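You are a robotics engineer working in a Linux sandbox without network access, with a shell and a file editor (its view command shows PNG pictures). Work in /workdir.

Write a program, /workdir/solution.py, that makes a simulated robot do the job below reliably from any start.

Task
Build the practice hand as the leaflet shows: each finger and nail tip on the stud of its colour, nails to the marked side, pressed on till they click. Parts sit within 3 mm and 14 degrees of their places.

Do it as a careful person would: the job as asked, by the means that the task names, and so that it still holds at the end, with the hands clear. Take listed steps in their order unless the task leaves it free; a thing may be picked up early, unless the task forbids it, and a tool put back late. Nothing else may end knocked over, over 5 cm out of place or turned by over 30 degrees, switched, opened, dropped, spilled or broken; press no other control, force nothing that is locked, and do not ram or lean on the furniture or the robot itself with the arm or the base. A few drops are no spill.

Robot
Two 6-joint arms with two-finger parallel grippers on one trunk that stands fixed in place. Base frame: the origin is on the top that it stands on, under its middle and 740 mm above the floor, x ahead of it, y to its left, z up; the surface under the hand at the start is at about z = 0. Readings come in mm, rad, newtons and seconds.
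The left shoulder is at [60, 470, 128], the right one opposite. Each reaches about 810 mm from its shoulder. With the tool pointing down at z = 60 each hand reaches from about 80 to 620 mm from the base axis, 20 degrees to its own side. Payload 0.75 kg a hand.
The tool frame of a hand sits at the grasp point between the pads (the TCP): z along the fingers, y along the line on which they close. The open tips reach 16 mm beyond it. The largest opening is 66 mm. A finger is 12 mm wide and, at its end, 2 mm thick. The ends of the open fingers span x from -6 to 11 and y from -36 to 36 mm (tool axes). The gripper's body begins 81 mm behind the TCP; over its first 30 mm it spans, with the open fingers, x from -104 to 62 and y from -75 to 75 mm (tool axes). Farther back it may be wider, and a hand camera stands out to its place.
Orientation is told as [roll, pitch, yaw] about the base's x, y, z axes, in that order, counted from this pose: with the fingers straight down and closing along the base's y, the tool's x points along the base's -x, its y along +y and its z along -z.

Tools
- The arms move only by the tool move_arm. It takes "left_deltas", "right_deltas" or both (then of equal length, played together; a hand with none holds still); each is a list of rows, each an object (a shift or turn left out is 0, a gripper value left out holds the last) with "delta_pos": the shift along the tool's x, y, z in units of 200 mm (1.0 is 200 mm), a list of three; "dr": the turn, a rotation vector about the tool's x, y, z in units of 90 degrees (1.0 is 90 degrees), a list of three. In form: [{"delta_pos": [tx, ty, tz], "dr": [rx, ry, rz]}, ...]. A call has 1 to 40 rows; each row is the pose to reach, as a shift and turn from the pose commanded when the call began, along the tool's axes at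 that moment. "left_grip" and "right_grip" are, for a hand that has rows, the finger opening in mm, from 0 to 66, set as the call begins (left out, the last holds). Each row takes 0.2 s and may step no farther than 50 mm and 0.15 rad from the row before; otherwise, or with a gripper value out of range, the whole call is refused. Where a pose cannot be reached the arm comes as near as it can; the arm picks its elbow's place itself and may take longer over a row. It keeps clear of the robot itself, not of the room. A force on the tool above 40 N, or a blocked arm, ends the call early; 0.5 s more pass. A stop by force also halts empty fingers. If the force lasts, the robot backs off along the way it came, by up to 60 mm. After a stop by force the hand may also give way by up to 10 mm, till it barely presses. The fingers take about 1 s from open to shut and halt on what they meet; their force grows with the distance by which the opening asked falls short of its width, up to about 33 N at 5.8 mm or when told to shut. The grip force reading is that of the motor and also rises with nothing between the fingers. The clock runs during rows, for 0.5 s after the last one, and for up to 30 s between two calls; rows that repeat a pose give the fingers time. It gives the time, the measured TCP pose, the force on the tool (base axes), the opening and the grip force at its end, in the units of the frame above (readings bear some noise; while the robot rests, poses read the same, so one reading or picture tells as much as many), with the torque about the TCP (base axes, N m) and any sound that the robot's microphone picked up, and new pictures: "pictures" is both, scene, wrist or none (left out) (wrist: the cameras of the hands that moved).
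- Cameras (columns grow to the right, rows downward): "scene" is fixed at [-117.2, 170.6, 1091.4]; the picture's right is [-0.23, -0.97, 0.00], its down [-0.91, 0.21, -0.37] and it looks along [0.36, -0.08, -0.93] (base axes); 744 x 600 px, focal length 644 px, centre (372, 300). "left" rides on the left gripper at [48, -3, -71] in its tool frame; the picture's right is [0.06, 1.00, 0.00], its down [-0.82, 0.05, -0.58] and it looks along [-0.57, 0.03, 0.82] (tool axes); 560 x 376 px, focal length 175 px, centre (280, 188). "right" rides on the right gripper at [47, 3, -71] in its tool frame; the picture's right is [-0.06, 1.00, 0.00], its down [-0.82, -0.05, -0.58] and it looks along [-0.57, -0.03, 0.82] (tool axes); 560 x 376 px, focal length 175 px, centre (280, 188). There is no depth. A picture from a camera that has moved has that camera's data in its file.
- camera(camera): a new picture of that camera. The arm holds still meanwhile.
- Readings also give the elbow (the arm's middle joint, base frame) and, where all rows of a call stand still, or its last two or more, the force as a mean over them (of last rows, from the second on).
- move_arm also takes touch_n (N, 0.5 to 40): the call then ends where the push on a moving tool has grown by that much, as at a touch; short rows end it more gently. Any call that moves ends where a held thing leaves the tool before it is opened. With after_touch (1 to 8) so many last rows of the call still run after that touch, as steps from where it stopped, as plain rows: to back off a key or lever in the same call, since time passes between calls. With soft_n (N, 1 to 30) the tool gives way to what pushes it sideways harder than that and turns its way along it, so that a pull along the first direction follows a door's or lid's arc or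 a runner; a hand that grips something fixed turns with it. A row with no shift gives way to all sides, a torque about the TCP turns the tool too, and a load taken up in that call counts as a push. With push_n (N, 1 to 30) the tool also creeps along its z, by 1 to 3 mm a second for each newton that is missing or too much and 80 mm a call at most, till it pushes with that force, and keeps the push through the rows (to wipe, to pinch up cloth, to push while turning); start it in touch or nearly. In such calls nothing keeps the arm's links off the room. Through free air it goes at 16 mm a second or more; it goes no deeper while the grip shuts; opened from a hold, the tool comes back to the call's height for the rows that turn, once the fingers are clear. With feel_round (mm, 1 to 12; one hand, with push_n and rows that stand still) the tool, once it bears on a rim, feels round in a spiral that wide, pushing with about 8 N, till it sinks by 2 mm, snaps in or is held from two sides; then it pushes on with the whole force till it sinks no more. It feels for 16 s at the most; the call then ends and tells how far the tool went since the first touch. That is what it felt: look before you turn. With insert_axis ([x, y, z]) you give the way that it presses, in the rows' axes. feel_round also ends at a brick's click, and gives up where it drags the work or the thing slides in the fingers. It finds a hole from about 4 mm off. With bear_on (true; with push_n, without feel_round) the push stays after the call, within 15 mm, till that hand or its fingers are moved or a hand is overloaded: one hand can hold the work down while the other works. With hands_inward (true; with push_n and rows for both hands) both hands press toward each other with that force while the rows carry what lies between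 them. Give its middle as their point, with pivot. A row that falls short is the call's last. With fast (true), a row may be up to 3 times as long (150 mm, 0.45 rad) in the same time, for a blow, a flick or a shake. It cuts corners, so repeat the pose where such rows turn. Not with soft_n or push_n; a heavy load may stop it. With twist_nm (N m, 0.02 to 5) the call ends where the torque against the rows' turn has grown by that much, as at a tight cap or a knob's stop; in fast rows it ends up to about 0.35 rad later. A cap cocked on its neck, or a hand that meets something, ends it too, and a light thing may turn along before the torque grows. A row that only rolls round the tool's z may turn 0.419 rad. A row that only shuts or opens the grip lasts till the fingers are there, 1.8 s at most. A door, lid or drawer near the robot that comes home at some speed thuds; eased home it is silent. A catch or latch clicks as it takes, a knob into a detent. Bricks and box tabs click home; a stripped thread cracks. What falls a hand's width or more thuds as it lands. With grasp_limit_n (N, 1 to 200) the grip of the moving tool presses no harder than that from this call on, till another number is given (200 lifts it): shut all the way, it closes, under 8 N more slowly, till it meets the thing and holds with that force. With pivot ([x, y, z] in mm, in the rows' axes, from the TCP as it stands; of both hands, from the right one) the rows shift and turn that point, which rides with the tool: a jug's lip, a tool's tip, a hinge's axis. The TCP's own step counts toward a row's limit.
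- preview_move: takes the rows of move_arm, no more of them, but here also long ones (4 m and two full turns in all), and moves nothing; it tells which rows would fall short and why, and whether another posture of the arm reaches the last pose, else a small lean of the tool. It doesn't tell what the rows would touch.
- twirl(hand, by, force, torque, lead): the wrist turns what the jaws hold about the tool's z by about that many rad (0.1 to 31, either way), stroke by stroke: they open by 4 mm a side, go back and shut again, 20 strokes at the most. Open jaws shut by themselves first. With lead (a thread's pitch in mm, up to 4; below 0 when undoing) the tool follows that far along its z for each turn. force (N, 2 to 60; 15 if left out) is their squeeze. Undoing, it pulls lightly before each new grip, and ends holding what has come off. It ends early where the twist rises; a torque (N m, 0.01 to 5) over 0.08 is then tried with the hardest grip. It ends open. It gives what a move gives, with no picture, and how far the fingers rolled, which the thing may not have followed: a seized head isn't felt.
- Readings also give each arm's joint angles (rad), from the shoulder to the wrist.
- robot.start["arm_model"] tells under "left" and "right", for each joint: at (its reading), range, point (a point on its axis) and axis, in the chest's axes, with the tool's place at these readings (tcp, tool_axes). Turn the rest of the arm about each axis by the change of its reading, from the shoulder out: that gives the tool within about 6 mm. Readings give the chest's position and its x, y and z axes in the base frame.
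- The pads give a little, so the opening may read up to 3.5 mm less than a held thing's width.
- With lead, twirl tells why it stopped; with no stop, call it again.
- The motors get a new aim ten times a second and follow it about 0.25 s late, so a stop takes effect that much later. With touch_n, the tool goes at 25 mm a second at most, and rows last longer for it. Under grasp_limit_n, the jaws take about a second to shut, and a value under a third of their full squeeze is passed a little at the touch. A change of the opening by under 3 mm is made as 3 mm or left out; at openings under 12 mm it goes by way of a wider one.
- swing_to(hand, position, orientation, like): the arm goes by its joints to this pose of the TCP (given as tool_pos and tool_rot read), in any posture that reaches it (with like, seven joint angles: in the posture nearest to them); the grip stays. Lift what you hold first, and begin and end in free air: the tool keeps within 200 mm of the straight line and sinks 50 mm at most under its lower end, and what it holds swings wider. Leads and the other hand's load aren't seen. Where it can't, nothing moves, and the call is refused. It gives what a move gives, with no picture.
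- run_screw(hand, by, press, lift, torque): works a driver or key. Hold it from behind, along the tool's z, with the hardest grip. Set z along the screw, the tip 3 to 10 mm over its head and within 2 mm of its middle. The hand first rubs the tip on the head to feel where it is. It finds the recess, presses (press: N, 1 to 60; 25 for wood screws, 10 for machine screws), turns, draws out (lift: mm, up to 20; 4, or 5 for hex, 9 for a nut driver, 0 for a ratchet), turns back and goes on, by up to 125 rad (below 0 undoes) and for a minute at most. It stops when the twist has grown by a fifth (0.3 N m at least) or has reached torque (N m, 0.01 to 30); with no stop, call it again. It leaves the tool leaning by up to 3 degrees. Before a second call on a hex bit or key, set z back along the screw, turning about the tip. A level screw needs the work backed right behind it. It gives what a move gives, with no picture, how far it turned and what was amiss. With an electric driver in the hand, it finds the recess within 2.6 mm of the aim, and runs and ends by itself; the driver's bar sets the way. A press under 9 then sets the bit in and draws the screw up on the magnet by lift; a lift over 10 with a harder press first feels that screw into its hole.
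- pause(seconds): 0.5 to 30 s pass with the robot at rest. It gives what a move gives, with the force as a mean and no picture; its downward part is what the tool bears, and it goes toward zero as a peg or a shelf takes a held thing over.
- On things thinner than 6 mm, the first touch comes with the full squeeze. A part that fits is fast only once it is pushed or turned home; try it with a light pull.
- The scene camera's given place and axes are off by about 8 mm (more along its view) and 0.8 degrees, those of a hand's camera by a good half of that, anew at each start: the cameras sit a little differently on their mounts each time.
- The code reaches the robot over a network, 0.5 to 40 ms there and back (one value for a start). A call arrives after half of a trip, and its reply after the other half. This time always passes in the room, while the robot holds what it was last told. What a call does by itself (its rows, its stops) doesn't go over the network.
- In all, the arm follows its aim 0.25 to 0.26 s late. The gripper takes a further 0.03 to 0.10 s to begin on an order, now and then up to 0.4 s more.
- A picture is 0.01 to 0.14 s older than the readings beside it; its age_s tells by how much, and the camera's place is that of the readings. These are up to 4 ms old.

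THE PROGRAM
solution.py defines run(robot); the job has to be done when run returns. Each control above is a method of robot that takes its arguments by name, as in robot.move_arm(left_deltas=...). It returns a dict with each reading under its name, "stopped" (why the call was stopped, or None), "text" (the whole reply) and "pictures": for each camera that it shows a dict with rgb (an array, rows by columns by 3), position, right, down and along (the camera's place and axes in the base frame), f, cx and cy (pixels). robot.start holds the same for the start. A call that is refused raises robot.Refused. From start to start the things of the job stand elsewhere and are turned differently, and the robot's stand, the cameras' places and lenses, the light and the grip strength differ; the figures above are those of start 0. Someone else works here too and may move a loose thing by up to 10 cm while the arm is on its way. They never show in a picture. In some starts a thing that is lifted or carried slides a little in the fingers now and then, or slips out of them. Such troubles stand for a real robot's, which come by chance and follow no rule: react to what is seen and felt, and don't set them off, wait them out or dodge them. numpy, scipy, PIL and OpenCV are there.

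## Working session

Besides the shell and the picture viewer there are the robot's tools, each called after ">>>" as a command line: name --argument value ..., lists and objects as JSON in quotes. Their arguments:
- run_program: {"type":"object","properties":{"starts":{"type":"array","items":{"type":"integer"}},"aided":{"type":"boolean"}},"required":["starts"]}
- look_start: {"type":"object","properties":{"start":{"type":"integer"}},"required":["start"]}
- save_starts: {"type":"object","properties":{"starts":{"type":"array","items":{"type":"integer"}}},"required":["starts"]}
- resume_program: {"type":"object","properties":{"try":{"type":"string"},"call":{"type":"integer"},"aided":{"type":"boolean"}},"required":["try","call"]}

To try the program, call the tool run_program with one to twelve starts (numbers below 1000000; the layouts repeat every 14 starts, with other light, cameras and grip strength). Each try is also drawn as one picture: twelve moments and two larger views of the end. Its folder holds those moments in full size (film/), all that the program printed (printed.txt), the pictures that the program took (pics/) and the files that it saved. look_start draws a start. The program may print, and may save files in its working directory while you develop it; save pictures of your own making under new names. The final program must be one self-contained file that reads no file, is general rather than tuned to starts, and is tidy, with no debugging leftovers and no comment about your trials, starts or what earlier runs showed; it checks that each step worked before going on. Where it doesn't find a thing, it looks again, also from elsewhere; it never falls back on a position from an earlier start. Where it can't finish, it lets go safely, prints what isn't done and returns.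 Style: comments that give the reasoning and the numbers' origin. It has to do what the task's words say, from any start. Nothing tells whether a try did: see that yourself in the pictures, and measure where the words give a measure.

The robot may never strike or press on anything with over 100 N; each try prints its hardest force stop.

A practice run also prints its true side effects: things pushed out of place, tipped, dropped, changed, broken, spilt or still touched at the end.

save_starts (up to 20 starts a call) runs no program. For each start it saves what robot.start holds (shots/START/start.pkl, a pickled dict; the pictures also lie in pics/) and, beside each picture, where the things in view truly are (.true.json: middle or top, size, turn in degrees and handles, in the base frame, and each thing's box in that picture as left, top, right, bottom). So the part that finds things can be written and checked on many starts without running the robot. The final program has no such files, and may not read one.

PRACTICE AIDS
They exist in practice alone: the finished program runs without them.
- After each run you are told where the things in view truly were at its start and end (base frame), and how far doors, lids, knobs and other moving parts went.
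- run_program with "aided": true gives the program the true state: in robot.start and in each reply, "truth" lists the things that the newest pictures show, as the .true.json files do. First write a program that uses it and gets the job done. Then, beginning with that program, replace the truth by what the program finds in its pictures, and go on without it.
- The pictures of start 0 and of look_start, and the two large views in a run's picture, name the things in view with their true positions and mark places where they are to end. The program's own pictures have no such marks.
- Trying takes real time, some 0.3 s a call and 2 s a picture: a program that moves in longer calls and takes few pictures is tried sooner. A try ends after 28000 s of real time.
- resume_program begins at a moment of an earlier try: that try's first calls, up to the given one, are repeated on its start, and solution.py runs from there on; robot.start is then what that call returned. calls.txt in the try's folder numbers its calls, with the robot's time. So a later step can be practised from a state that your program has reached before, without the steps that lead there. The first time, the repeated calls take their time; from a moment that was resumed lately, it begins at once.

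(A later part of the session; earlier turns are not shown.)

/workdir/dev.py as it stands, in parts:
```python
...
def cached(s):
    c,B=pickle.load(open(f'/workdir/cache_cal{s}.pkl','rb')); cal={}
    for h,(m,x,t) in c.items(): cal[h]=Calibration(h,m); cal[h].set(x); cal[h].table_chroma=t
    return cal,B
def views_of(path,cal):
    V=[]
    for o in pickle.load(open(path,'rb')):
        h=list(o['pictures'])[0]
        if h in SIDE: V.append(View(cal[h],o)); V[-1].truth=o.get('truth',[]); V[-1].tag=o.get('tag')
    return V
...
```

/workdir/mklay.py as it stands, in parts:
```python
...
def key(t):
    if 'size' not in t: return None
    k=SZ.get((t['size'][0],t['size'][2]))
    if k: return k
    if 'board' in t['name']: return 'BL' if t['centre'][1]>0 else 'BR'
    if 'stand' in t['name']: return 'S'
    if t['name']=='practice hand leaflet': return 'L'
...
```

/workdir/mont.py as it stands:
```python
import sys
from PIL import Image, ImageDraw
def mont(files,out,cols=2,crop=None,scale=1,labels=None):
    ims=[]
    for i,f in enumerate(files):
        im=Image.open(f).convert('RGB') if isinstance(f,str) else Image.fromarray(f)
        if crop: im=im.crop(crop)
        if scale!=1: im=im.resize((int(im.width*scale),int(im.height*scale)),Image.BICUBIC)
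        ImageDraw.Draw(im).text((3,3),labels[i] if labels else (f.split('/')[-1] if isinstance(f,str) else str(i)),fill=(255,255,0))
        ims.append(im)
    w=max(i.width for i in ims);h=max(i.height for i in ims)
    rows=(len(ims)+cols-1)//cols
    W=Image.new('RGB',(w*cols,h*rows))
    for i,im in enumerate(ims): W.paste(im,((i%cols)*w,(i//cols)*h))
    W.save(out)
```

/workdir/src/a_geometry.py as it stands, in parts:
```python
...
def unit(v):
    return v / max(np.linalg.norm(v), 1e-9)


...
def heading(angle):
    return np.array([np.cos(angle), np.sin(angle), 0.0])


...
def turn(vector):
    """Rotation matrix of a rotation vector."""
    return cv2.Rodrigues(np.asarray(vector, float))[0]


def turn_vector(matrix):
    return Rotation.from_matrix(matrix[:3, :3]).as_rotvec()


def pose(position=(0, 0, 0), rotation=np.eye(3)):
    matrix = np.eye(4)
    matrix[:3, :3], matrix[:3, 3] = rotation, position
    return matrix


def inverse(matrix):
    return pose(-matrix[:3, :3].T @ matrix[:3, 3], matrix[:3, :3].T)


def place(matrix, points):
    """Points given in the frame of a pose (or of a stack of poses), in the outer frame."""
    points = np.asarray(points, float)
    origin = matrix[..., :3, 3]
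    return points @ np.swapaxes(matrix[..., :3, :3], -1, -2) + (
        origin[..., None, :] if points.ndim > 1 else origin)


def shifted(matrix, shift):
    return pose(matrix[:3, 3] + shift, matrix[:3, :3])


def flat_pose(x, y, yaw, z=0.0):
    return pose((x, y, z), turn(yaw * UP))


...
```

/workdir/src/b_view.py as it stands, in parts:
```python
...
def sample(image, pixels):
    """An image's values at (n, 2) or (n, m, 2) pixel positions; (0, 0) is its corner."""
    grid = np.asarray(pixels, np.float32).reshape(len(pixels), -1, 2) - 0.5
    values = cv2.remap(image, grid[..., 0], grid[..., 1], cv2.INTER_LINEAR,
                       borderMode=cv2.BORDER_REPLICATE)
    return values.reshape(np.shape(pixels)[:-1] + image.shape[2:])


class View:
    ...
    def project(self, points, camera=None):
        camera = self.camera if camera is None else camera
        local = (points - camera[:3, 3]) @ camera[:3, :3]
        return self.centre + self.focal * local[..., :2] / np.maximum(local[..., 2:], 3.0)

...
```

View /workdir/v/a.png

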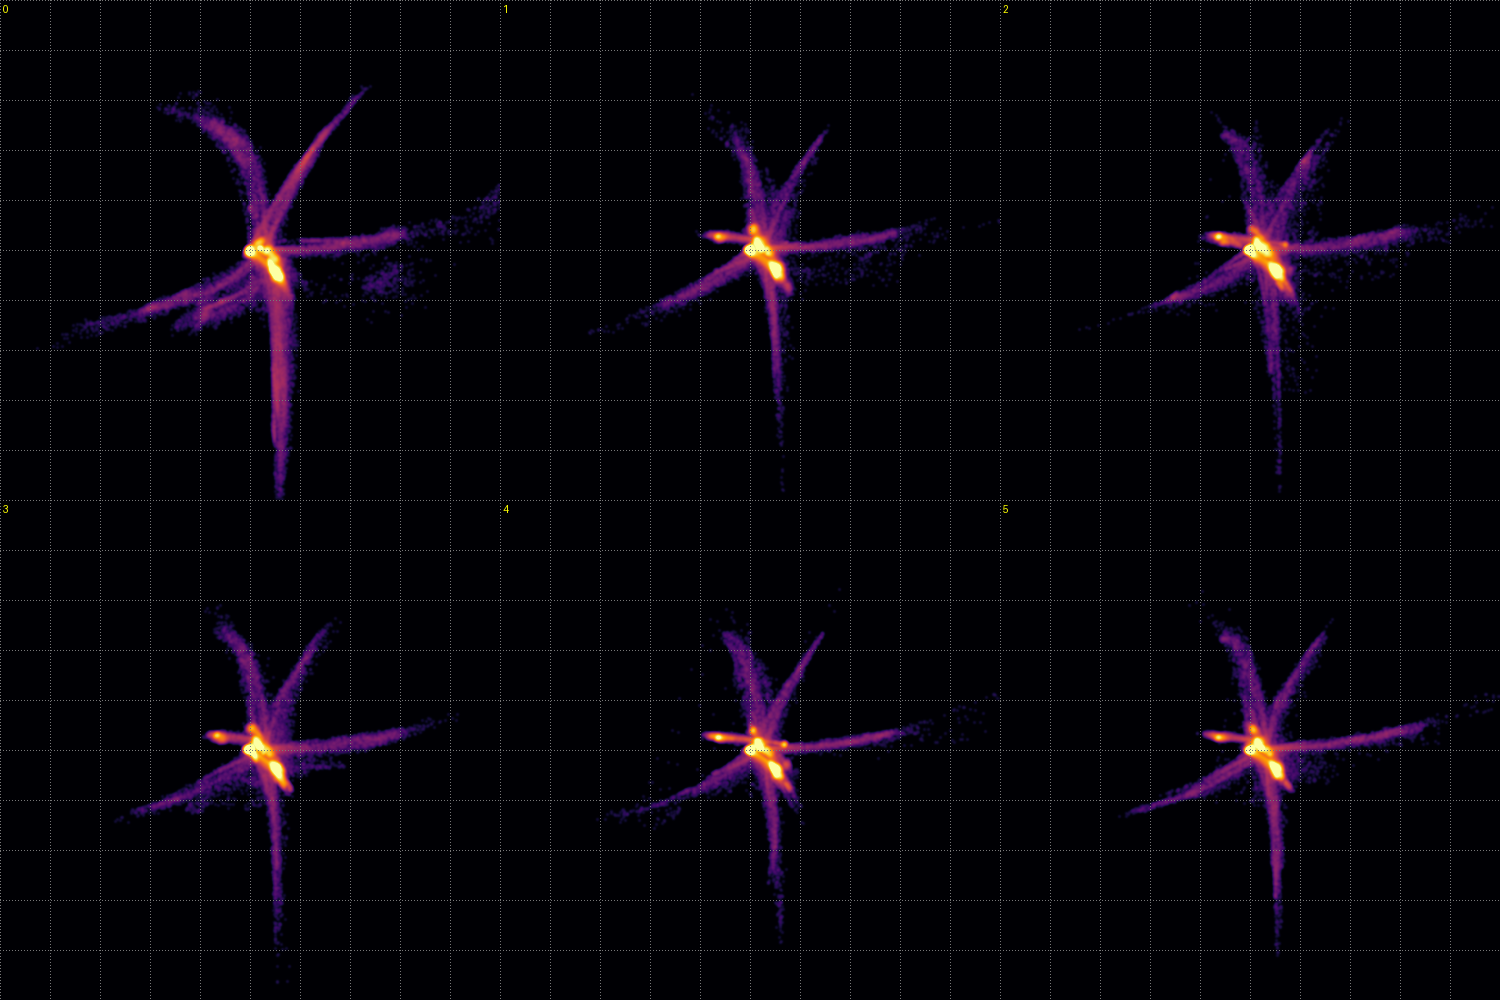

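```bash
cd /workdir; export OMP_NUM_THREADS=1 OPENBLAS_NUM_THREADS=1; cat > src/c_shapes.py <<'E'
# --------------------------------------------------------------------------------------
# What the things look like, and fitting their shapes to pictures
# --------------------------------------------------------------------------------------

# Seen from NEUTRAL, each colour's chroma lies along one direction (degrees); the second
# number is how far out it begins to count (wood is yellowish, the table greenish).
NEUTRAL = np.array([0.17, 0.0], np.float32)
COLOURS = {"red": (0, 0.22), "yellow": (272, 0.38), "green": (210, 0.25),
           "blue": (108, 0.18), "purple": (62, 0.18)}
PAINT, SKIN = (255, 255), (0, 255)  # the two layers of a drawing: coloured, and there at all


def ramp(value, low, high):
    return np.clip((value - low) / (high - low), 0, 1)


def mask(view, name):
    """How surely each pixel shows the named colour, or skin, from 0 to 1."""
    if name not in view.masks:
        if name == "skin":
            red, blue = view.chroma[..., 0], view.chroma[..., 1]
            sure = ramp(red, 0.08, 0.18) * ramp(blue + 0.2 * red, -0.11, -0.05)
        else:
            hue, onset = COLOURS[name]
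            along, across = np.moveaxis((view.chroma - NEUTRAL) @ turn(hue * DEG * UP)[:2, :2], -1, 0)
            sure = ramp(along, onset, onset + 0.3) * ramp(0.36 * along - abs(across), -0.1, 0)
        view.masks[name] = (sure * ramp(view.brightness, 25, 45)).astype(np.float32)
    return view.masks[name]


# A gripper finger's cross-sections: tool z, from x, to x, and its inner and outer face
# counted from half the opening. Measured by showing one hand to the other's camera.
JAW = np.array([[16.2, -1.6, 8.6, 0, 2], [0, -7, 14, 1, 10.5], [-30, -26, 22, 3, 26.5],
                [-42, -30, 29, 4, 30], [-52, -22, 21, 4.5, 30], [-71, -21, 20, 5, 30]])


def clear_of_jaws(view):
    """1 where the picture shows the world, 0 where it shows the hand's own fingers."""
    if "clear" not in view.masks:
        clear = np.ones(view.size[::-1], np.float32)
        for side in (1, -1):
            corners = [[x, side * (view.opening / 2 + y), z]
                       for z, *rest in JAW[:5] for x in rest[:2] for y in rest[2:]]
            pixels = view.project(np.array(corners), view.calibration.mount)
            cv2.fillConvexPoly(clear, cv2.convexHull(pixels.astype(np.int32)), 0)
        view.masks["clear"] = cv2.erode(clear, np.ones((5, 5), np.uint8))
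    return view.masks["clear"]


class Shape:
    """Convex pieces, each (corners, layer values, anchor); the nearest anchor is drawn last."""

    def __init__(self, pieces, colours):
        self.pieces, self.colours = pieces, set(colours)
        self.corners = np.concatenate([corners for corners, _, _ in pieces])
        self.ends = np.cumsum([0] + [len(corners) for corners, _, _ in pieces])
        self.anchors = np.array([anchor for _, _, anchor in pieces], float)
        self.middle = (self.corners.min(0) + self.corners.max(0)) / 2
        self.reach = np.linalg.norm(self.corners - self.middle, axis=1).max()

    def moved(self, matrix):
        return Shape([(place(matrix, corners), values, place(matrix, anchor))
                      for corners, values, anchor in self.pieces], self.colours)

    def __add__(self, other):
        return Shape(self.pieces + other.pieces, self.colours | other.colours)


def turned(profile, values, flat=np.inf):
    """A piece turned about z from (radius, height) pairs, cut off beyond y = flat."""
    angles = np.arange(20) * np.pi / 10
    corners = np.concatenate([np.c_[radius * np.cos(angles), np.minimum(radius * np.sin(angles), flat),
                                    np.full(20, height)] for radius, height in profile])
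    return corners, values, corners[:, 2].mean() * UP


G=dict(sr=4.2,sf=2.0,band=11,rb=0.97,rm=1.0,rt=0.93,zm=.58, nb=1.0,dome=26,cyl=18,sh=1.0,z0=5,a0=45,a1=62,a2=58,a3=42,a4=12,z1=10,f2=.45,f3=.78,lean=0.,
 cr=8.5,cz=104,tx=-66,tz=70,pitch=23.5,x0=0,ty=0,dk=1.)
STUD_HEIGHT = 10.0


def stud(foot):
    """The D-shaped stud; its flat faces away from the nail side, which is -y."""
    r=G['sr']
    corners, values, anchor = turned([(r, foot), (r, foot + 8.5)], PAINT, G['sf'])
    tip = turned([(r-1, foot + STUD_HEIGHT)], PAINT, G['sf']-1)[0]
    return np.concatenate([corners, tip]), values, anchor


def finger_shape(colour, radius, length):
    top = length - STUD_HEIGHT
    return Shape([turned([(radius*G['rb'], 0), (radius*G['rb'], G['band'])], PAINT),
                  turned([(radius*G['rb'], G['band']), (radius*G['rm'], top*G['zm']), (radius*G['rt'], top)], SKIN),
                  stud(top)], [colour])


def nail_shape(colour, radius, length):
    k=1+G['dk']*(length/40-1)
    r=radius*G['nb']; c=G['cyl']*k; d=G['dome']*k
    body = turned([(r, 0)]+[(r*np.cos(a), c+(d-c)*np.sin(a)) for a in (0,.5,.9,1.3)], SKIN)
    heights = np.array([G['z0'], G['z1'], G['z1']+(length-G['z1'])*G['f2'], G['z1']+(length-G['z1'])*G['f3'], length])
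    widths = np.array([G['a0'], G['a1'], G['a2'], G['a3'], G['a4']]) * DEG
    pieces = [body]
    for low, high in zip(np.linspace(-1, 1, 5), np.linspace(-1, 1, 5)[1:]):
        corners = np.concatenate([np.c_[out * np.sin(share * widths), -out * np.cos(share * widths)+G['lean']*(heights/length)**2, heights]
                                  for share in (low, high) for out in (radius+G['sh']-.7, radius + G['sh'])])
        pieces.append((corners, PAINT, corners.mean(0) * [1, 1, 0] + body[2]))
    return Shape(pieces, [colour])


class Window:
    """The part of a picture round a point, as a camera aimed straight at it would see it."""

    SCALE = 1.5  # pixels per mm at that point

    def __init__(self, view, middle, reach, colours, skin_weight):
        self.eye, self.distance = view.eye, np.linalg.norm(middle - view.eye)
        along = unit(middle - view.eye)
        right = unit(np.cross(view.camera[:3, 1], along))
        self.axes = np.stack([right, np.cross(along, right), along], 1)
        self.half = int(reach * self.SCALE)
        grid = (np.mgrid[:2 * self.half, :2 * self.half][::-1].transpose(1, 2, 0) - self.half) / self.SCALE
        self.pixels = view.project(middle + grid @ self.axes[:, :2].T)
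        paint = np.max([sample(mask(view, colour), self.pixels) for colour in colours], 0)
        self.seen = np.dstack([paint, np.minimum(paint + sample(mask(view, "skin"), self.pixels), 1)])
        inside = (abs(self.pixels - view.size / 2) < view.size / 2 - 1).all(-1)
        self.known = sample(clear_of_jaws(view), self.pixels) * inside
        # Far pictures tell less: their pixels are coarser and the arm's errors count more.
        self.weights = np.float32([1, skin_weight]) * np.float32(min(100 / self.distance, 1.3))

    def draw(self, shape, matrix):
        local = (place(matrix, shape.corners) - self.eye) @ self.axes
        flat = local[:, :2] / np.maximum(local[:, 2:], 5) * self.distance * self.SCALE + self.half
        flat = (flat * 16).astype(np.int32)
        image = np.zeros((2 * self.half, 2 * self.half, 3), np.uint8)
        for i in np.argsort(-np.linalg.norm(place(matrix, shape.anchors) - self.eye, axis=1)):
            hull = cv2.convexHull(flat[shape.ends[i]:shape.ends[i + 1]])
            cv2.fillConvexPoly(image, hull, shape.pieces[i][1], cv2.LINE_AA, 4)
        return image[..., :2] * np.float32(1 / 255)

    def weighted(self, layers, blur):
        """Blurred by so many mm, thinned out to match, and weighted, as a vector."""
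        step = max(int(blur * self.SCALE), 1)
        smooth = cv2.GaussianBlur(layers * self.known[..., None], (0, 0), blur * self.SCALE)
        return (smooth[::step, ::step] * (self.weights * step)).ravel()


class Match:
    """Compares a shape with the pictures round one place."""

    def __init__(self, views, shape, near, slack=12, skin_weight=0.6):
        middle = place(near, shape.middle)
        self.shape, self.cache = shape, {}
        self.windows = [Window(view, middle, shape.reach + slack, shape.colours, skin_weight)
                        for view in views]

    def seen(self, blur):
        if blur not in self.cache:
            self.cache[blur] = np.concatenate([w.weighted(w.seen, blur) for w in self.windows])
        return self.cache[blur]

    def drawn(self, matrix, blur):
        return np.concatenate([w.weighted(w.draw(self.shape, matrix), blur) for w in self.windows])

    def score(self, matrix, blur=1.0):
        """1 where the pictures bear out all of the shape, 0 where they bear out half."""
        drawn = self.drawn(matrix, blur)
        return (2 * drawn @ self.seen(blur) - drawn @ drawn) / (drawn @ drawn + 20)

    def refine(self, matrix, frame, spread, blurs=(3, 3, 1.5, 1.5, 0.7, 0.7, 0.7)):
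        """Gauss-Newton. The pose may shift along and turn about the frame's axes; spread
        tells how far each of the six is likely to be off (0 holds it)."""
        spread = np.array(spread, float)
        free, offsets = np.flatnonzero(spread), np.zeros(6)
        inner = inverse(frame) @ matrix

        def posed(numbers):
            return frame @ pose(numbers[:3], turn(numbers[3:])) @ inner

        for blur in blurs:
            steps = np.diag([0.5, 0.5, 0.5, 0.03, 0.03, 0.06]) * max(blur, 1)
            drawn = self.drawn(posed(offsets), blur)
            slopes = np.array([(self.drawn(posed(offsets + steps[i]), blur) - drawn) / steps[i, i]
                               for i in free])
            prior = 4 / spread[free] ** 2
            offsets[free] += np.linalg.solve(slopes @ slopes.T + np.diag(prior),
                                             slopes @ (self.seen(blur) - drawn) - prior * offsets[free])
        return posed(offsets)


E
cat > t_geo.py <<'E'
import dev
from dev import *
cal,B=cached(0); V=views_of('runs/005_start0/log.pkl',cal)
LAY=pickle.load(open('layouts.pkl','rb'))[0]
def w2(p):
    k='left' if p[1]>0 else 'right'; T=LAY['BL' if p[1]>0 else 'BR']
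    return B[k]@inverse(flat_pose(*T['centre'][:2],(T['yaw']+90)*DEG))
def st(k):
    t=LAY[k]; return w2(t['centre'])@flat_pose(*t['centre'][:2],t['yaw']*DEG,15)
def ly(k,hd,roll,L):
    t=LAY[k]; return w2(t['centre'])@pose(t['centre'],turn(hd*DEG*UP)@turn(np.pi/2*Y)@turn(roll*DEG*UP))@pose((0,0,-L/2))
def overlay(m,T):
    out=[]
    for w,v in zip(m.windows,m.views):
        im=np.clip(sample(v.rgb,w.pixels)*1.3,0,255).astype(np.uint8); d=w.draw(m.shape,T)
        S=3; im=cv2.resize(im,None,fx=S,fy=S,interpolation=cv2.INTER_CUBIC); d=cv2.resize(d,None,fx=S,fy=S)
        for c,col in((1,(255,255,255)),(0,(0,255,255))):
            cv2.drawContours(im,cv2.findContours((d[...,c]>.5).astype(np.uint8),cv2.RETR_LIST,cv2.CHAIN_APPROX_NONE)[0],-1,col,1)
        se=cv2.resize((np.dstack([w.seen[...,0],w.seen[...,1]*.6,1-w.known])*255).astype(np.uint8),None,fx=S,fy=S)
        out.append(cv2.resize(np.vstack([im,se]),(230,460),interpolation=cv2.INTER_AREA))
    return out
F=[('yellow',8.5,54,st('Fy'),[6,7,8,9]),('red',10,40,st('Fr'),[10,11]),('green',9,63,st('Fg'),[12,13,14,15,16])]
N=[('green',8.5,40,st('Ng'),list(range(20,28)))]
for k,c,r,L,idx,fn,LST in(('Fp','purple',7.5,44,[17,18],finger_shape,F),('Fb','blue',8.5,58,[19],finger_shape,F),('Nr','red',9,42,[28,29],nail_shape,N),('Np','purple',7,35,[30],nail_shape,N),('Ny','yellow',8,38,[31],nail_shape,N)):
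    sh=fn(c,r,L); m=Match([V[i] for i in idx],sh,ly(k,0,0,L),20)
    T=max((ly(k,LAY[k]['yaw']+a,ro,L) for a in(90,-90) for ro in range(0,360,45)),key=lambda T:m.score(T,3)); LST.append((c,r,L,T,idx))
if __name__=='__main__':
  ims=[]
  for fn,LST in((finger_shape,F),(nail_shape,N)):
    for c,r,L,T,idx in LST:
        sh=fn(c,r,L); m=Match([V[i] for i in idx],sh,T,6); m.views=[V[i] for i in idx]; t=time.time()
        T2=m.refine(T,T@pose((0,0,L/2)),[5,5,5,.2,.2,.5]); print(c,m.score(T),m.score(T2),(inverse(T)@T2)[:3,3],turn_vector(inverse(T)@T2)/DEG,time.time()-t)
        ims+=overlay(m,T2)
  mont(ims[::2]+ims[-3::2],'v/a.png',cols=8)
E
python3 t_geo.py
```

```text
yellow 0.23035619 0.30223006 [ 0.34  1.71 -1.12] [1.47 1.85 8.85] 0.2369518280029297
red -0.95401007 -0.9679696 [  8.55  14.95 -29.5 ] [ 15.96  -4.49 -16.45] 0.08523845672607422
green 0.15805055 0.26690474 [-2.52  3.92 -0.82] [  3.92   4.47 -70.22] 0.3813605308532715
purple 0.7159338 0.9093299 [-4.04 -2.   -0.53] [-2.09  0.05  4.4 ] 0.10490536689758301
blue 0.3893353 0.7355117 [ 2.25 -1.02  3.8 ] [ 0.3   2.48 -0.35] 0.07075023651123047
green 0.1647516 0.30590424 [0.37 6.16 2.48] [ 7.15 -1.41  5.04] 0.3818483352661133
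red 0.6668972 0.89297044 [-0.83 -1.74  0.49] [-10.58   2.83 -37.81] 0.10189270973205566
purple 0.102849185 0.7471996 [-1.77 -6.77  1.  ] [-29.93   9.32  -0.09] 0.04048562049865723
yellow 0.5930873 0.8949874 [-1.84 -3.29  1.66] [-14.4   -5.06  42.42] 0.04676628112792969
```

View /workdir/v/a.png

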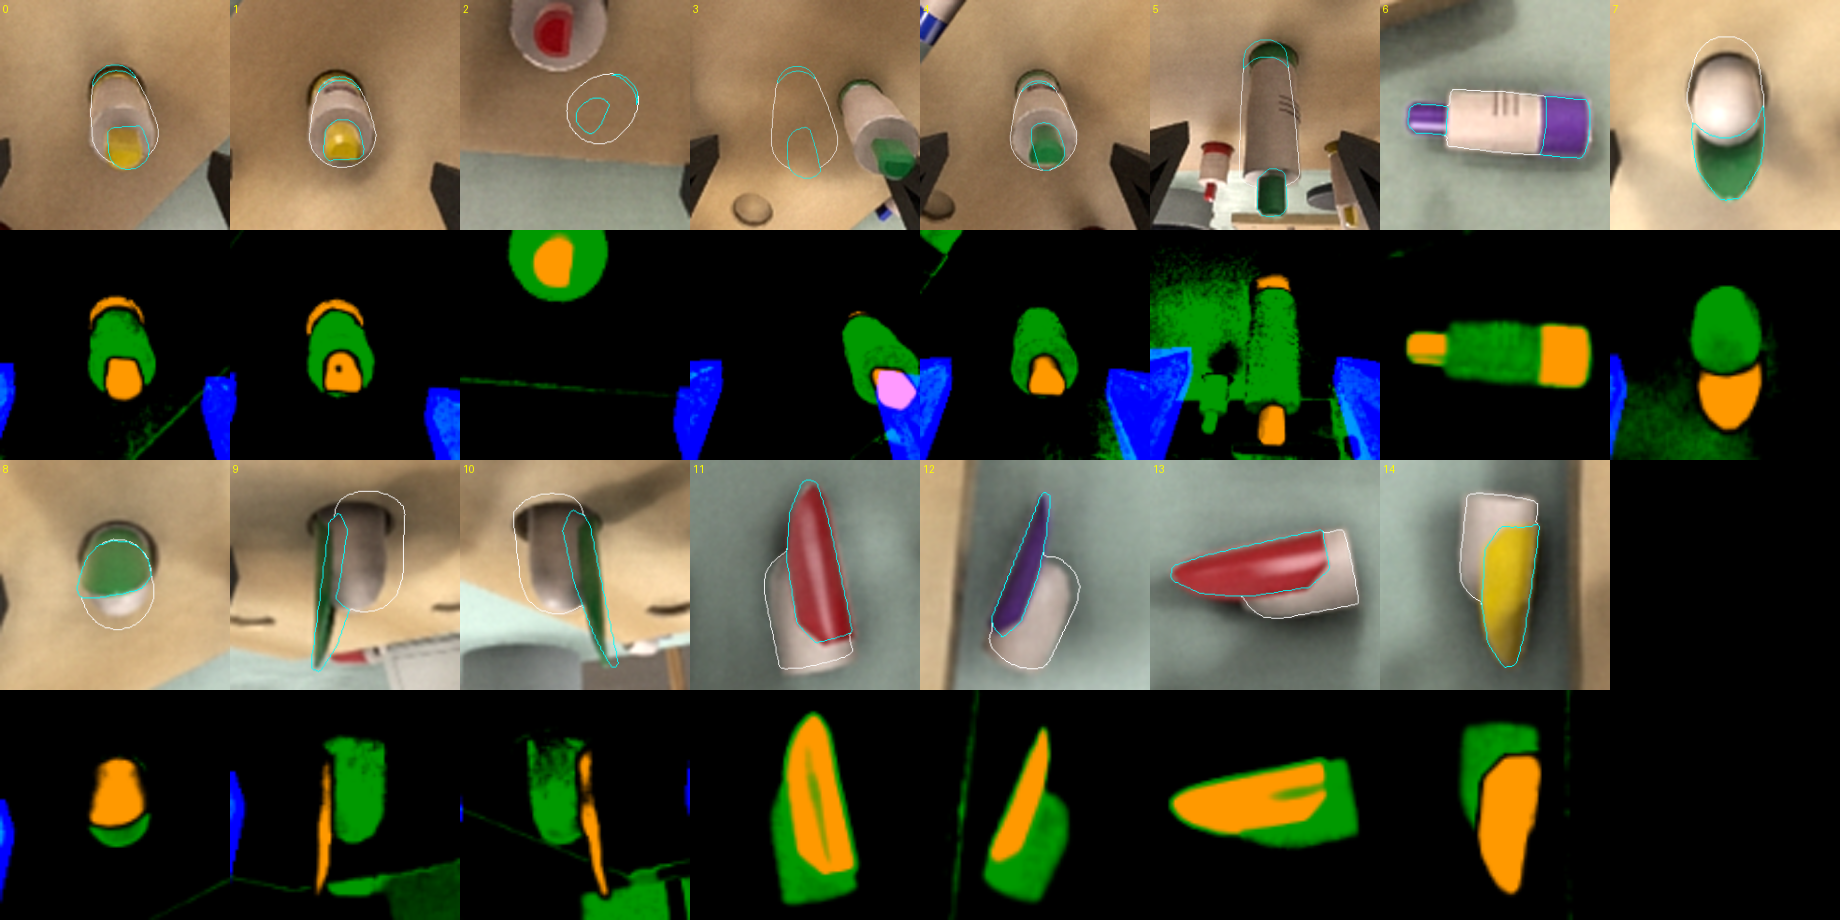

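```bash
cd /workdir; export OMP_NUM_THREADS=1 OPENBLAS_NUM_THREADS=1; python3 - <<'E'
s=open('src/c_shapes.py').read()
s=s.replace('''# Seen from NEUTRAL, each colour's chroma lies along one direction (degrees); the second
# number is how far out it begins to count (wood is yellowish, the table greenish).''','''# Seen from NEUTRAL, each colour's chroma lies in a fan: its direction and half its width
# in degrees, and how far out it begins (wood is yellowish, the table greenish).''')
s=s.replace('''COLOURS = {"red": (0, 0.22), "yellow": (272, 0.38), "green": (210, 0.25),
           "blue": (108, 0.18), "purple": (62, 0.18)}''','''COLOURS = {"red": (-3, 25, 0.24), "yellow": (270, 16, 0.38), "green": (215, 28, 0.2),
           "blue": (110, 21, 0.18), "purple": (58, 21, 0.18)}''')
s=s.replace("hue, onset = COLOURS[name]","hue, fan, onset = COLOURS[name]").replace("ramp(0.36 * along - abs(across), -0.1, 0)","ramp(np.tan(fan * DEG) * along - abs(across), -0.06, 0)").replace("ramp(view.brightness, 25, 45)","ramp(view.brightness, 18, 32)")
s=s.replace('''        self.seen = np.dstack([paint, np.minimum(paint + sample(mask(view, "skin"), self.pixels), 1)])
        inside = (abs(self.pixels - view.size / 2) < view.size / 2 - 1).all(-1)
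        self.known = sample(clear_of_jaws(view), self.pixels) * inside
''','''        skin = sample(mask(view, "skin"), self.pixels)
        # Where paint meets skin the blend is neither; the closing fills that seam.
        whole = cv2.morphologyEx(np.minimum(paint + skin, 1), cv2.MORPH_CLOSE, np.ones((5, 5), np.uint8))
        self.seen = np.dstack([paint, whole])
        inside = (abs(self.pixels - view.size / 2) < view.size / 2 - 1).all(-1)
        # Paper, the palm and glossy wood pass for skin too: patches wider than any part.
        wide = cv2.morphologyEx(cv2.blur(skin, (5, 5)), cv2.MORPH_OPEN, np.ones((35, 35), np.uint8))
        self.known = (np.dstack([np.ones_like(wide), 1 - ramp(wide, 0.1, 0.6)])
                      * (sample(clear_of_jaws(view), self.pixels) * inside)[..., None])
''').replace("layers * self.known[..., None]","layers * self.known")
open('src/c_shapes.py','w').write(s)
E
sed -i 's/1-w.known\])/(1-w.known[...,1]).clip(0,1)])/' t_geo.py
python3 - <<'E'
from t_geo import *
for fn,LST in((finger_shape,F),(nail_shape,N)):
  for c,r,L,T,idx in LST:
    sh=fn(c,r,L)
    for i in idx:
        v=V[i]; m=Match([v],sh,T,30)
        T1=max((shifted(T,[x,y,0]) for x in range(-24,25,6) for y in range(-24,25,6)),key=lambda T:m.score(T,3))
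        T2=m.refine(T1,pose(T1[:3,3]),[9,9,0,0,0,0]); print(i,c,'%.2f'%m.score(T2),(T2-T)[:2,3].round(1),v.joints,v.eye.round())
E
```

```text
6 yellow 0.80 [ 1.2 -0.2] [-1.13 -0.05  0.67 -0.1   0.88  1.47] [216. 233. 126.]
7 yellow 0.76 [ 0.9 -1.2] [-1.05  0.01  0.61 -0.1   0.89 -0.02] [176. 230. 126.]
8 yellow 0.81 [ 1.7 -1.6] [-0.97 -0.06  0.68 -0.1   0.89 -1.51] [179. 190. 128.]
9 yellow 0.54 [-10.4  19.3] [-1.04 -0.12  0.76 -0.14  0.87 -3.14] [220. 194. 126.]
10 red 0.94 [-5.7 21.8] [-1.35 -0.06  0.72 -0.13  0.84  0.3 ] [106. 238. 118.]
11 red 0.76 [-6.6 22. ] [-1.25 -0.1   0.77 -0.13  0.84 -1.16] [ 86. 205. 119.]
12 green 0.69 [-11.9  22.4] [-0.91 -0.35  0.98 -0.14  0.88 -1.45] [138. 271. 126.]
13 green 0.58 [ 1.5 -0.9] [-1.04 -0.27  0.91 -0.1   0.87 -0.04] [134. 309. 126.]
14 green 0.65 [ 2.1 -0.3] [-1.16 -0.34  0.96 -0.1   0.87  1.41] [174. 312. 125.]
15 green 0.66 [ 2.8 -1. ] [-1.48 -0.13  0.91  0.44  1.14 -2.36] [107. 245.  87.]
16 green 0.71 [ 1.8 -3.4] [-0.59 -0.5   1.22 -0.95  0.7   1.83] [162. 356.  88.]
17 purple 0.83 [ 0.3 -1.8] [-0.85  0.57 -0.09 -0.34  1.47 -0.33] [270. 129. 119.]
18 purple 0.77 [-0.6 -0.7] [-1.19  0.48  0.01  0.25  1.39  0.73] [256. 132. 135.]
19 blue 0.70 [ 3.7 -0.9] [-0.54 -0.19  0.96 -0.31  1.05 -0.33] [157. 342. 123.]
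20 green 0.81 [0.3 0.1] [ 1.23  0.03  0.65 -0.02  0.91 -2.93] [ 184. -152.  112.]
21 green 0.48 [2.1 0.7] [ 1.18  0.06  0.61 -0.02  0.92  1.73] [ 131. -159.  112.]
22 green 0.65 [1.1 2.2] [ 1.21  0.1   0.56 -0.01  0.93  0.19] [ 139. -211.  114.]
23 green 0.05 [-0.2  2.5] [ 1.26  0.07  0.59 -0.01  0.92 -1.33] [ 192. -203.  114.]
24 green 0.51 [ 9.1 -4.5] [ 1.53  0.25  0.49 -0.59  1.23  2.38] [  95. -135.   72.]
25 green 0.88 [6.1 9.3] [ 1.33 -0.15  1.02 -1.    0.2   1.23] [ 116. -247.   72.]
26 green 0.56 [-9.   9.3] [ 0.86  0.14  0.65  0.72  1.03 -2.2 ] [ 230. -225.   72.]
27 green 0.76 [9.5 4.2] [ 1.57  0.03  0.81 -0.93  0.8   2.01] [  83. -196.   71.]
28 red 0.82 [ 3.9 -0.4] [ 0.81  0.34  0.34 -0.34  1.23 -0.64] [ 324. -290.  112.]
29 red 0.86 [ 5.8 -2.1] [0.49 0.4  0.23 0.17 1.35 0.37] [ 320. -280.  113.]
30 purple 0.10 [1.6 0.3] [ 1.71 -0.1   0.82 -0.02  1.03 -0.04] [  29. -296.  119.]
31 yellow 0.81 [ 3.1 -1.7] [ 0.64 -0.05  0.82  0.21  1.11  0.49] [ 174. -318.  124.]
```

```bash
cd /workdir; export OMP_NUM_THREADS=1 OPENBLAS_NUM_THREADS=1; python3 - <<'E'
from dev import *
from mklay import key
L=pickle.load(open('runs/005_start0/log.pkl','rb'))
for i in (8,9,10,11,12,13,23,24,25,26,27):
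    o=L[i]; h=list(o['pictures'])[0]
    print(i,o['time'],o[h+'_tool_pos'],o[h+'_joint angles'],o[h+'_force'],o['pictures'][h].get('age_s'),[(key(t),t['centre'],t['yaw']) for t in o['truth'] if key(t) in('BL','Fr','Fy','Ng')])
E
head -c 1500 runs/005_start0/printed.txt
```

```text
8 64.3 [214.3, 213.8, 57.2] [0.976, -0.059, 0.0, 2.253, 0.103, 0.885, 1.511] [0.3, -1.1, 2.6] 0.052 [('Fr', [120.0, 213.0, 35.0], -90.0), ('Fy', [205.0, 213.0, 42.0], -55.0), ('Ng', [169.0, -174.0, 35.0], -32.0), ('BL', [165.0, 253.0, 10.0], -90.0)]
9 74.9 [181.7, 219.0, 56.9] [1.045, -0.122, 0.0, 2.327, -3.005, -0.869, 0.002] [-0.1, -0.2, 0.9] 0.046 [('Fr', [120.0, 213.0, 35.0], -90.0), ('Fy', [205.0, 213.0, 42.0], -55.0), ('Ng', [169.0, -174.0, 35.0], -32.0), ('BL', [165.0, 253.0, 10.0], -90.0)]
10 84.1 [105.5, 177.7, 48.7] [1.351, -0.054, 0.0, 2.285, -3.009, -0.841, 2.84] [1.1, -0.4, 1.5] 0.028 [('Fr', [120.0, 213.0, 35.0], -90.0), ('Fy', [205.0, 213.0, 42.0], -55.0), ('Ng', [169.0, -174.0, 35.0], -32.0), ('BL', [165.0, 253.0, 10.0], -90.0)]
11 94.6 [129.0, 200.9, 48.1] [1.25, -0.103, 0.0, 2.344, -3.007, -0.838, -1.979] [0.5, 2.1, 1.0] 0.031 [('Fr', [120.0, 213.0, 35.0], -90.0), ('Fy', [205.0, 213.0, 42.0], -55.0), ('Ng', [169.0, -174.0, 35.0], -32.0), ('BL', [165.0, 253.0, 10.0], -90.0)]
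12 102.3 [170.6, 293.7, 54.5] [0.911, -0.353, 0.0, 2.555, -3.005, -0.88, -1.688] [-0.4, -0.1, -0.2] 0.039 [('Fr', [120.0, 213.0, 35.0], -90.0), ('Fy', [205.0, 213.0, 42.0], -55.0), ('Ng', [169.0, -174.0, 35.0], -32.0), ('BL', [165.0, 253.0, 10.0], -90.0)]
13 113.1 [165.6, 262.3, 55.6] [1.037, -0.269, 0.0, 2.477, 0.098, 0.867, 0.044] [0.3, 0.1, 1.9] 0.046 [('Fr', [120.0, 213.0, 35.0], -90.0), ('Fy', [205.0, 213.0, 42.0], -55.0), ('Ng', [169.0, -174.0, 35.0], -32.0), ('BL', [165.0, 253.0, 10.0], -90.0)]
23 205.6 [159.7, -170.0, 37.9] [1.258, 0.075, 0.0, 2.161, -0.017, 0.915, -1.332] [0.8, 1.0, 1.8] 0.05 [('Fr', [119.0, 214.0, 35.0], -90.0), ('Fy', [204.0, 214.0, 42.0], -55.0), ('Ng', [169.0, -174.0, 35.0], -32.0), ('BL', [164.0, 254.0, 10.0], -90.0)]
24 215.2 [175.3, -175.1, 40.3] [1.532, 0.253, 0.0, 2.056, -0.586, 1.225, 2.379] [-1.1, 5.4, 17.4] 0.025 [('Fr', [119.0, 214.0, 35.0], -90.0), ('Fy', [204.0, 214.0, 42.0], -55.0), ('Ng', [169.0, -174.0, 35.0], -32.0), ('BL', [164.0, 254.0, 10.0], -90.0)]
25 224.6 [170.3, -171.8, 38.5] [1.325, -0.143, 0.0, 2.592, -1.005, 0.202, 1.237] [-2.6, -1.5, 6.0] 0.046 [('Fr', [119.0, 214.0, 35.0], -90.0), ('Fy', [204.0, 214.0, 42.0], -55.0), ('Ng', [171.0, -172.0, 35.0], -31.0), ('BL', [164.0, 254.0, 10.0], -90.0)]
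26 233.8 [166.3, -173.8, 38.0] [0.86, 0.147, 0.0, 2.218, 0.719, 1.025, -2.196] [4.4, -0.1, 12.1] 0.035 [('Fr', [119.0, 214.0, 35.0], -90.0), ('Fy', [204.0, 214.0, 42.0], -55.0), ('Ng', [171.0, -172.0, 35.0], -31.0), ('BL', [164.0, 254.0, 10.0], -90.0)]
27 243.4 [175.1, -172.7, 39.8] [1.569, 0.035, 0.0, 2.384, -0.932, 0.794, 2.012] [-2.6, 1.1, 13.3] 0.04 [('Fr', [119.0, 214.0, 35.0], -90.0), ('Fy', [204.0, 214.0, 42.0], -55.0), ('Ng', [171.0, -172.0, 35.0], -31.0), ('BL', [164.0, 254.0, 10.0], -90.0)]
STOP stopped in row 6 (left hand): the force on the tool passed its limit at 40 N (the readings are from after the stop); the commanded pose is now the measured one
STOP stopped in row 1 (left hand): the force on the tool passed its limit at 50 N (the readings are from after the stop); the commanded pose is now the measured one
STOP stopped in row 2 (right hand): the arm was blocked (upper arm on something outside); the commanded pose is now the measured one
STOP stopped in row 6 (right hand): the force on the tool passed its limit at 40 N (the readings are from after the stop); the commanded pose is now the measured one
STOP stopped in row 2 (right hand): the force on the tool passed its limit at 40 N (the readings are from after the stop); the commanded pose is now the measured one
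STOP stopped in row 1 (right hand): the force on the tool passed its limit at 44 N (the readings are from after the stop); the commanded pose is now the measured one
STOP stopped in row 1 (right hand): the force on the tool passed its limit at 40 N (the readings are from after the stop); the commanded pose is now the measured one
66 65.9
66 65.9
40 39.9
40 39.9
20 19.9
20 19.9
0 0.0
0 0.0
```

```bash
cd /workdir; export OMP_NUM_THREADS=1 OPENBLAS_NUM_THREADS=1
cat > t_geo2.py <<'E'
from t_geo import *
G=dev.G
def sunk(sh): return Shape([(np.maximum(c,[-99,-99,3.5]),v,a) for c,v,a in sh.pieces],sh.colours)
def stand_shape():
    P=[]
    for i,c in enumerate(COLOURS):
        x,y,z=(G['tx'],G['ty'],G['tz']) if i==0 else ((i-2.5)*G['pitch'],0,G['cz'])
        P.append(Shape([turned([(G['cr']*([10,8.5,9,8.5,7.5][i]/8.5)**G['x0'],-.3),(G['cr']*([10,8.5,9,8.5,7.5][i]/8.5)**G['x0'],0)],PAINT),stud(0)],[c]).moved(pose((x,y,z))))
    S=Shape([(np.array([[x,y,z] for x,y in((-47,0),(-42,7),(-42,-7),(42,7),(42,-7),(47,0),(0,12),(0,-12)) for z in(103,85)],float),SKIN,np.array([0,0,80.]))],[])
    for p in P: S=S+p
    return S
def optimise(items,keys,skin=0.6):
    for it in range(4):
        for I in items:
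            m=Match([V[I['i']]],I['fn'](),I['T0'],12,skin); m.views=[V[I['i']]]; I['m']=m
            I['T']=m.refine(I['T0'],I['T0']@pose(m.shape.middle),I['sp'])
        for rep in range(2):
          for k,d in keys.items():
            c=[]; g=G[k]
            for s in(-1,0,1):
                G[k]=g+s*d; tot=0
                for I in items:
                    m=I['m']; m.shape=I['fn'](); tot+=np.sum((m.drawn(I['T'],.7)-m.seen(.7))**2)
                c.append(tot)
            cu=c[0]-2*c[1]+c[2]; G[k]=g+d*(np.clip((c[0]-c[2])/(2*cu),-1.5,1.5) if cu>0 else np.argmin(c)-1)
        print(round(c[1]),{k:round(float(G[k]),2) for k in keys})
    print([(I['i'],round(float(I['m'].score(I['T'])),2),(I['T']-I['T0'])[:3,3].round(0).tolist(),round(turn_vector(inverse(I['T0'])@I['T'])[2]/DEG)) for I in items])
    return [x for I in items for x in overlay(I['m'],I['T'])]
def items(fn,LST,skip):
    out=[]
    for c,r,L,T,idx in LST:
        up=T[2,2]>.9; f=(lambda c=c,r=r,L=L,up=up:sunk(fn(c,r,L)) if up else fn(c,r,L))
        idx=[i for i in idx if i not in skip]
        if not idx: continue
        if not up: T=Match([V[i] for i in idx],f(),T,12).refine(T,T@pose((0,0,L/2)),[3,3,3,.2,.2,.5])
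        out+=[dict(i=i,fn=f,T0=T,sp=[2,2,2,.01,.01,.05] if up else [1,1,1,.03,.03,.2]) for i in idx]
    return out
ims=optimise(items(finger_shape,F,(9,10,11,12)),dict(sr=.3,sf=.3,band=.5,rb=.03,rm=.03,rt=.03))
ims2=optimise(items(nail_shape,N,()),dict(nb=.03,dome=1,cyl=1.5,sh=.3,z0=.7,a0=5,a1=4,a2=4,a3=4,a4=4,z1=1.5,lean=.5,dk=.3))
t=LAY['S']; T=w2([0,1,0])@flat_pose(*(t['centre']+7*heading(t['yaw']*DEG))[:2],t['yaw']*DEG); G['x0']=.5
ims3=optimise([dict(i=i,fn=stand_shape,T0=T,sp=[3,3,2,.01,.01,.03]) for i in range(6)],dict(cr=.3,x0=.3,cz=.5,tx=.5,ty=.5,tz=.7,pitch=.1,sr=.3,sf=.3),0)
mont([i[:230] for i in ims[3:]+ims2[1:]+ims3],'v/a.png',cols=8)
E
python3 t_geo2.py
```

```text
2179 {'sr': 3.51, 'sf': 1.54, 'band': 10.84, 'rb': 0.96, 'rm': 0.98, 'rt': 0.9}
2146 {'sr': 3.38, 'sf': 1.53, 'band': 10.87, 'rb': 0.95, 'rm': 0.97, 'rt': 0.87}
2140 {'sr': 3.33, 'sf': 1.54, 'band': 10.92, 'rb': 0.93, 'rm': 0.96, 'rt': 0.86}
2139 {'sr': 3.31, 'sf': 1.55, 'band': 10.94, 'rb': 0.93, 'rm': 0.96, 'rt': 0.86}
[(6, 0.98, [2.0, 0.0, 1.0], 0), (7, 0.91, [0.0, -1.0, 1.0], 0), (8, 0.97, [1.0, -2.0, 1.0], 0), (13, 0.81, [2.0, -1.0, 0.0], 0), (14, 0.88, [1.0, -1.0, -1.0], 0), (15, 0.93, [2.0, -2.0, -2.0], 0), (16, 0.91, [1.0, -2.0, -0.0], 0), (17, 1.0, [0.0, -0.0, 0.0], 2), (18, 0.93, [-0.0, 1.0, 0.0], 2), (19, 0.82, [0.0, -0.0, -0.0], -5)]
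1638 {'nb': 0.93, 'dome': 27.24, 'cyl': 18.14, 'sh': 0.54, 'z0': 4.92, 'a0': 36.5, 'a1': 58.03, 'a2': 52.59, 'a3': 39.05, 'a4': 10.78, 'z1': 10.72, 'lean': -0.37, 'dk': 1.9}
1520 {'nb': 0.9, 'dome': 27.65, 'cyl': 18.22, 'sh': 0.36, 'z0': 5.04, 'a0': 31.83, 'a1': 54.18, 'a2': 50.84, 'a3': 38.21, 'a4': 7.87, 'z1': 10.57, 'lean': -0.51, 'dk': 1.99}
1475 {'nb': 0.89, 'dome': 27.66, 'cyl': 18.3, 'sh': 0.28, 'z0': 5.3, 'a0': 31.39, 'a1': 52.27, 'a2': 49.56, 'a3': 37.37, 'a4': 5.33, 'z1': 11.17, 'lean': -0.62, 'dk': 1.98}
1457 {'nb': 0.88, 'dome': 27.74, 'cyl': 18.19, 'sh': 0.26, 'z0': 5.43, 'a0': 31.33, 'a1': 50.98, 'a2': 48.67, 'a3': 36.58, 'a4': 3.49, 'z1': 11.42, 'lean': -0.67, 'dk': 1.94}
[(20, 0.97, [1.0, 1.0, 2.0], 1), (21, 0.69, [2.0, 1.0, 0.0], 2), (22, 0.92, [1.0, 2.0, -0.0], 0), (23, 0.27, [1.0, 2.0, -0.0], 2), (24, 0.69, [4.0, -0.0, -0.0], 0), (25, 0.98, [1.0, 3.0, 2.0], 0), (26, 0.65, [0.0, 4.0, 1.0], -1), (27, 0.91, [3.0, 3.0, 0.0], 1), (28, 0.91, [-1.0, 1.0, -0.0], -13), (29, 0.95, [-0.0, -0.0, -0.0], -15), (30, 0.93, [1.0, 0.0, -0.0], 7), (31, 0.99, [-0.0, 0.0, -0.0], 13)]
414 {'cr': 7.89, 'x0': 0.74, 'cz': 103.93, 'tx': -66.23, 'ty': 0.26, 'tz': 69.63, 'pitch': 23.6, 'sr': 3.12, 'sf': 0.65}
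379 {'cr': 7.85, 'x0': 0.75, 'cz': 103.89, 'tx': -66.15, 'ty': 0.24, 'tz': 69.45, 'pitch': 23.5, 'sr': 3.19, 'sf': -0.06}
375 {'cr': 7.82, 'x0': 0.76, 'cz': 103.86, 'tx': -66.01, 'ty': 0.23, 'tz': 69.38, 'pitch': 23.41, 'sr': 3.19, 'sf': -0.06}
376 {'cr': 7.8, 'x0': 0.76, 'cz': 103.83, 'tx': -65.88, 'ty': 0.22, 'tz': 69.37, 'pitch': 23.34, 'sr': 3.19, 'sf': -0.11}
[(0, 0.96, [-2.0, 0.0, 0.0], 0), (1, 0.96, [-2.0, 1.0, -1.0], 1), (2, 1.0, [-1.0, 0.0, -0.0], 0), (3, 0.97, [-2.0, 1.0, -1.0], 0), (4, 0.91, [-0.0, 1.0, -1.0], 1), (5, 0.87, [-1.0, 1.0, 1.0], 0)]
```

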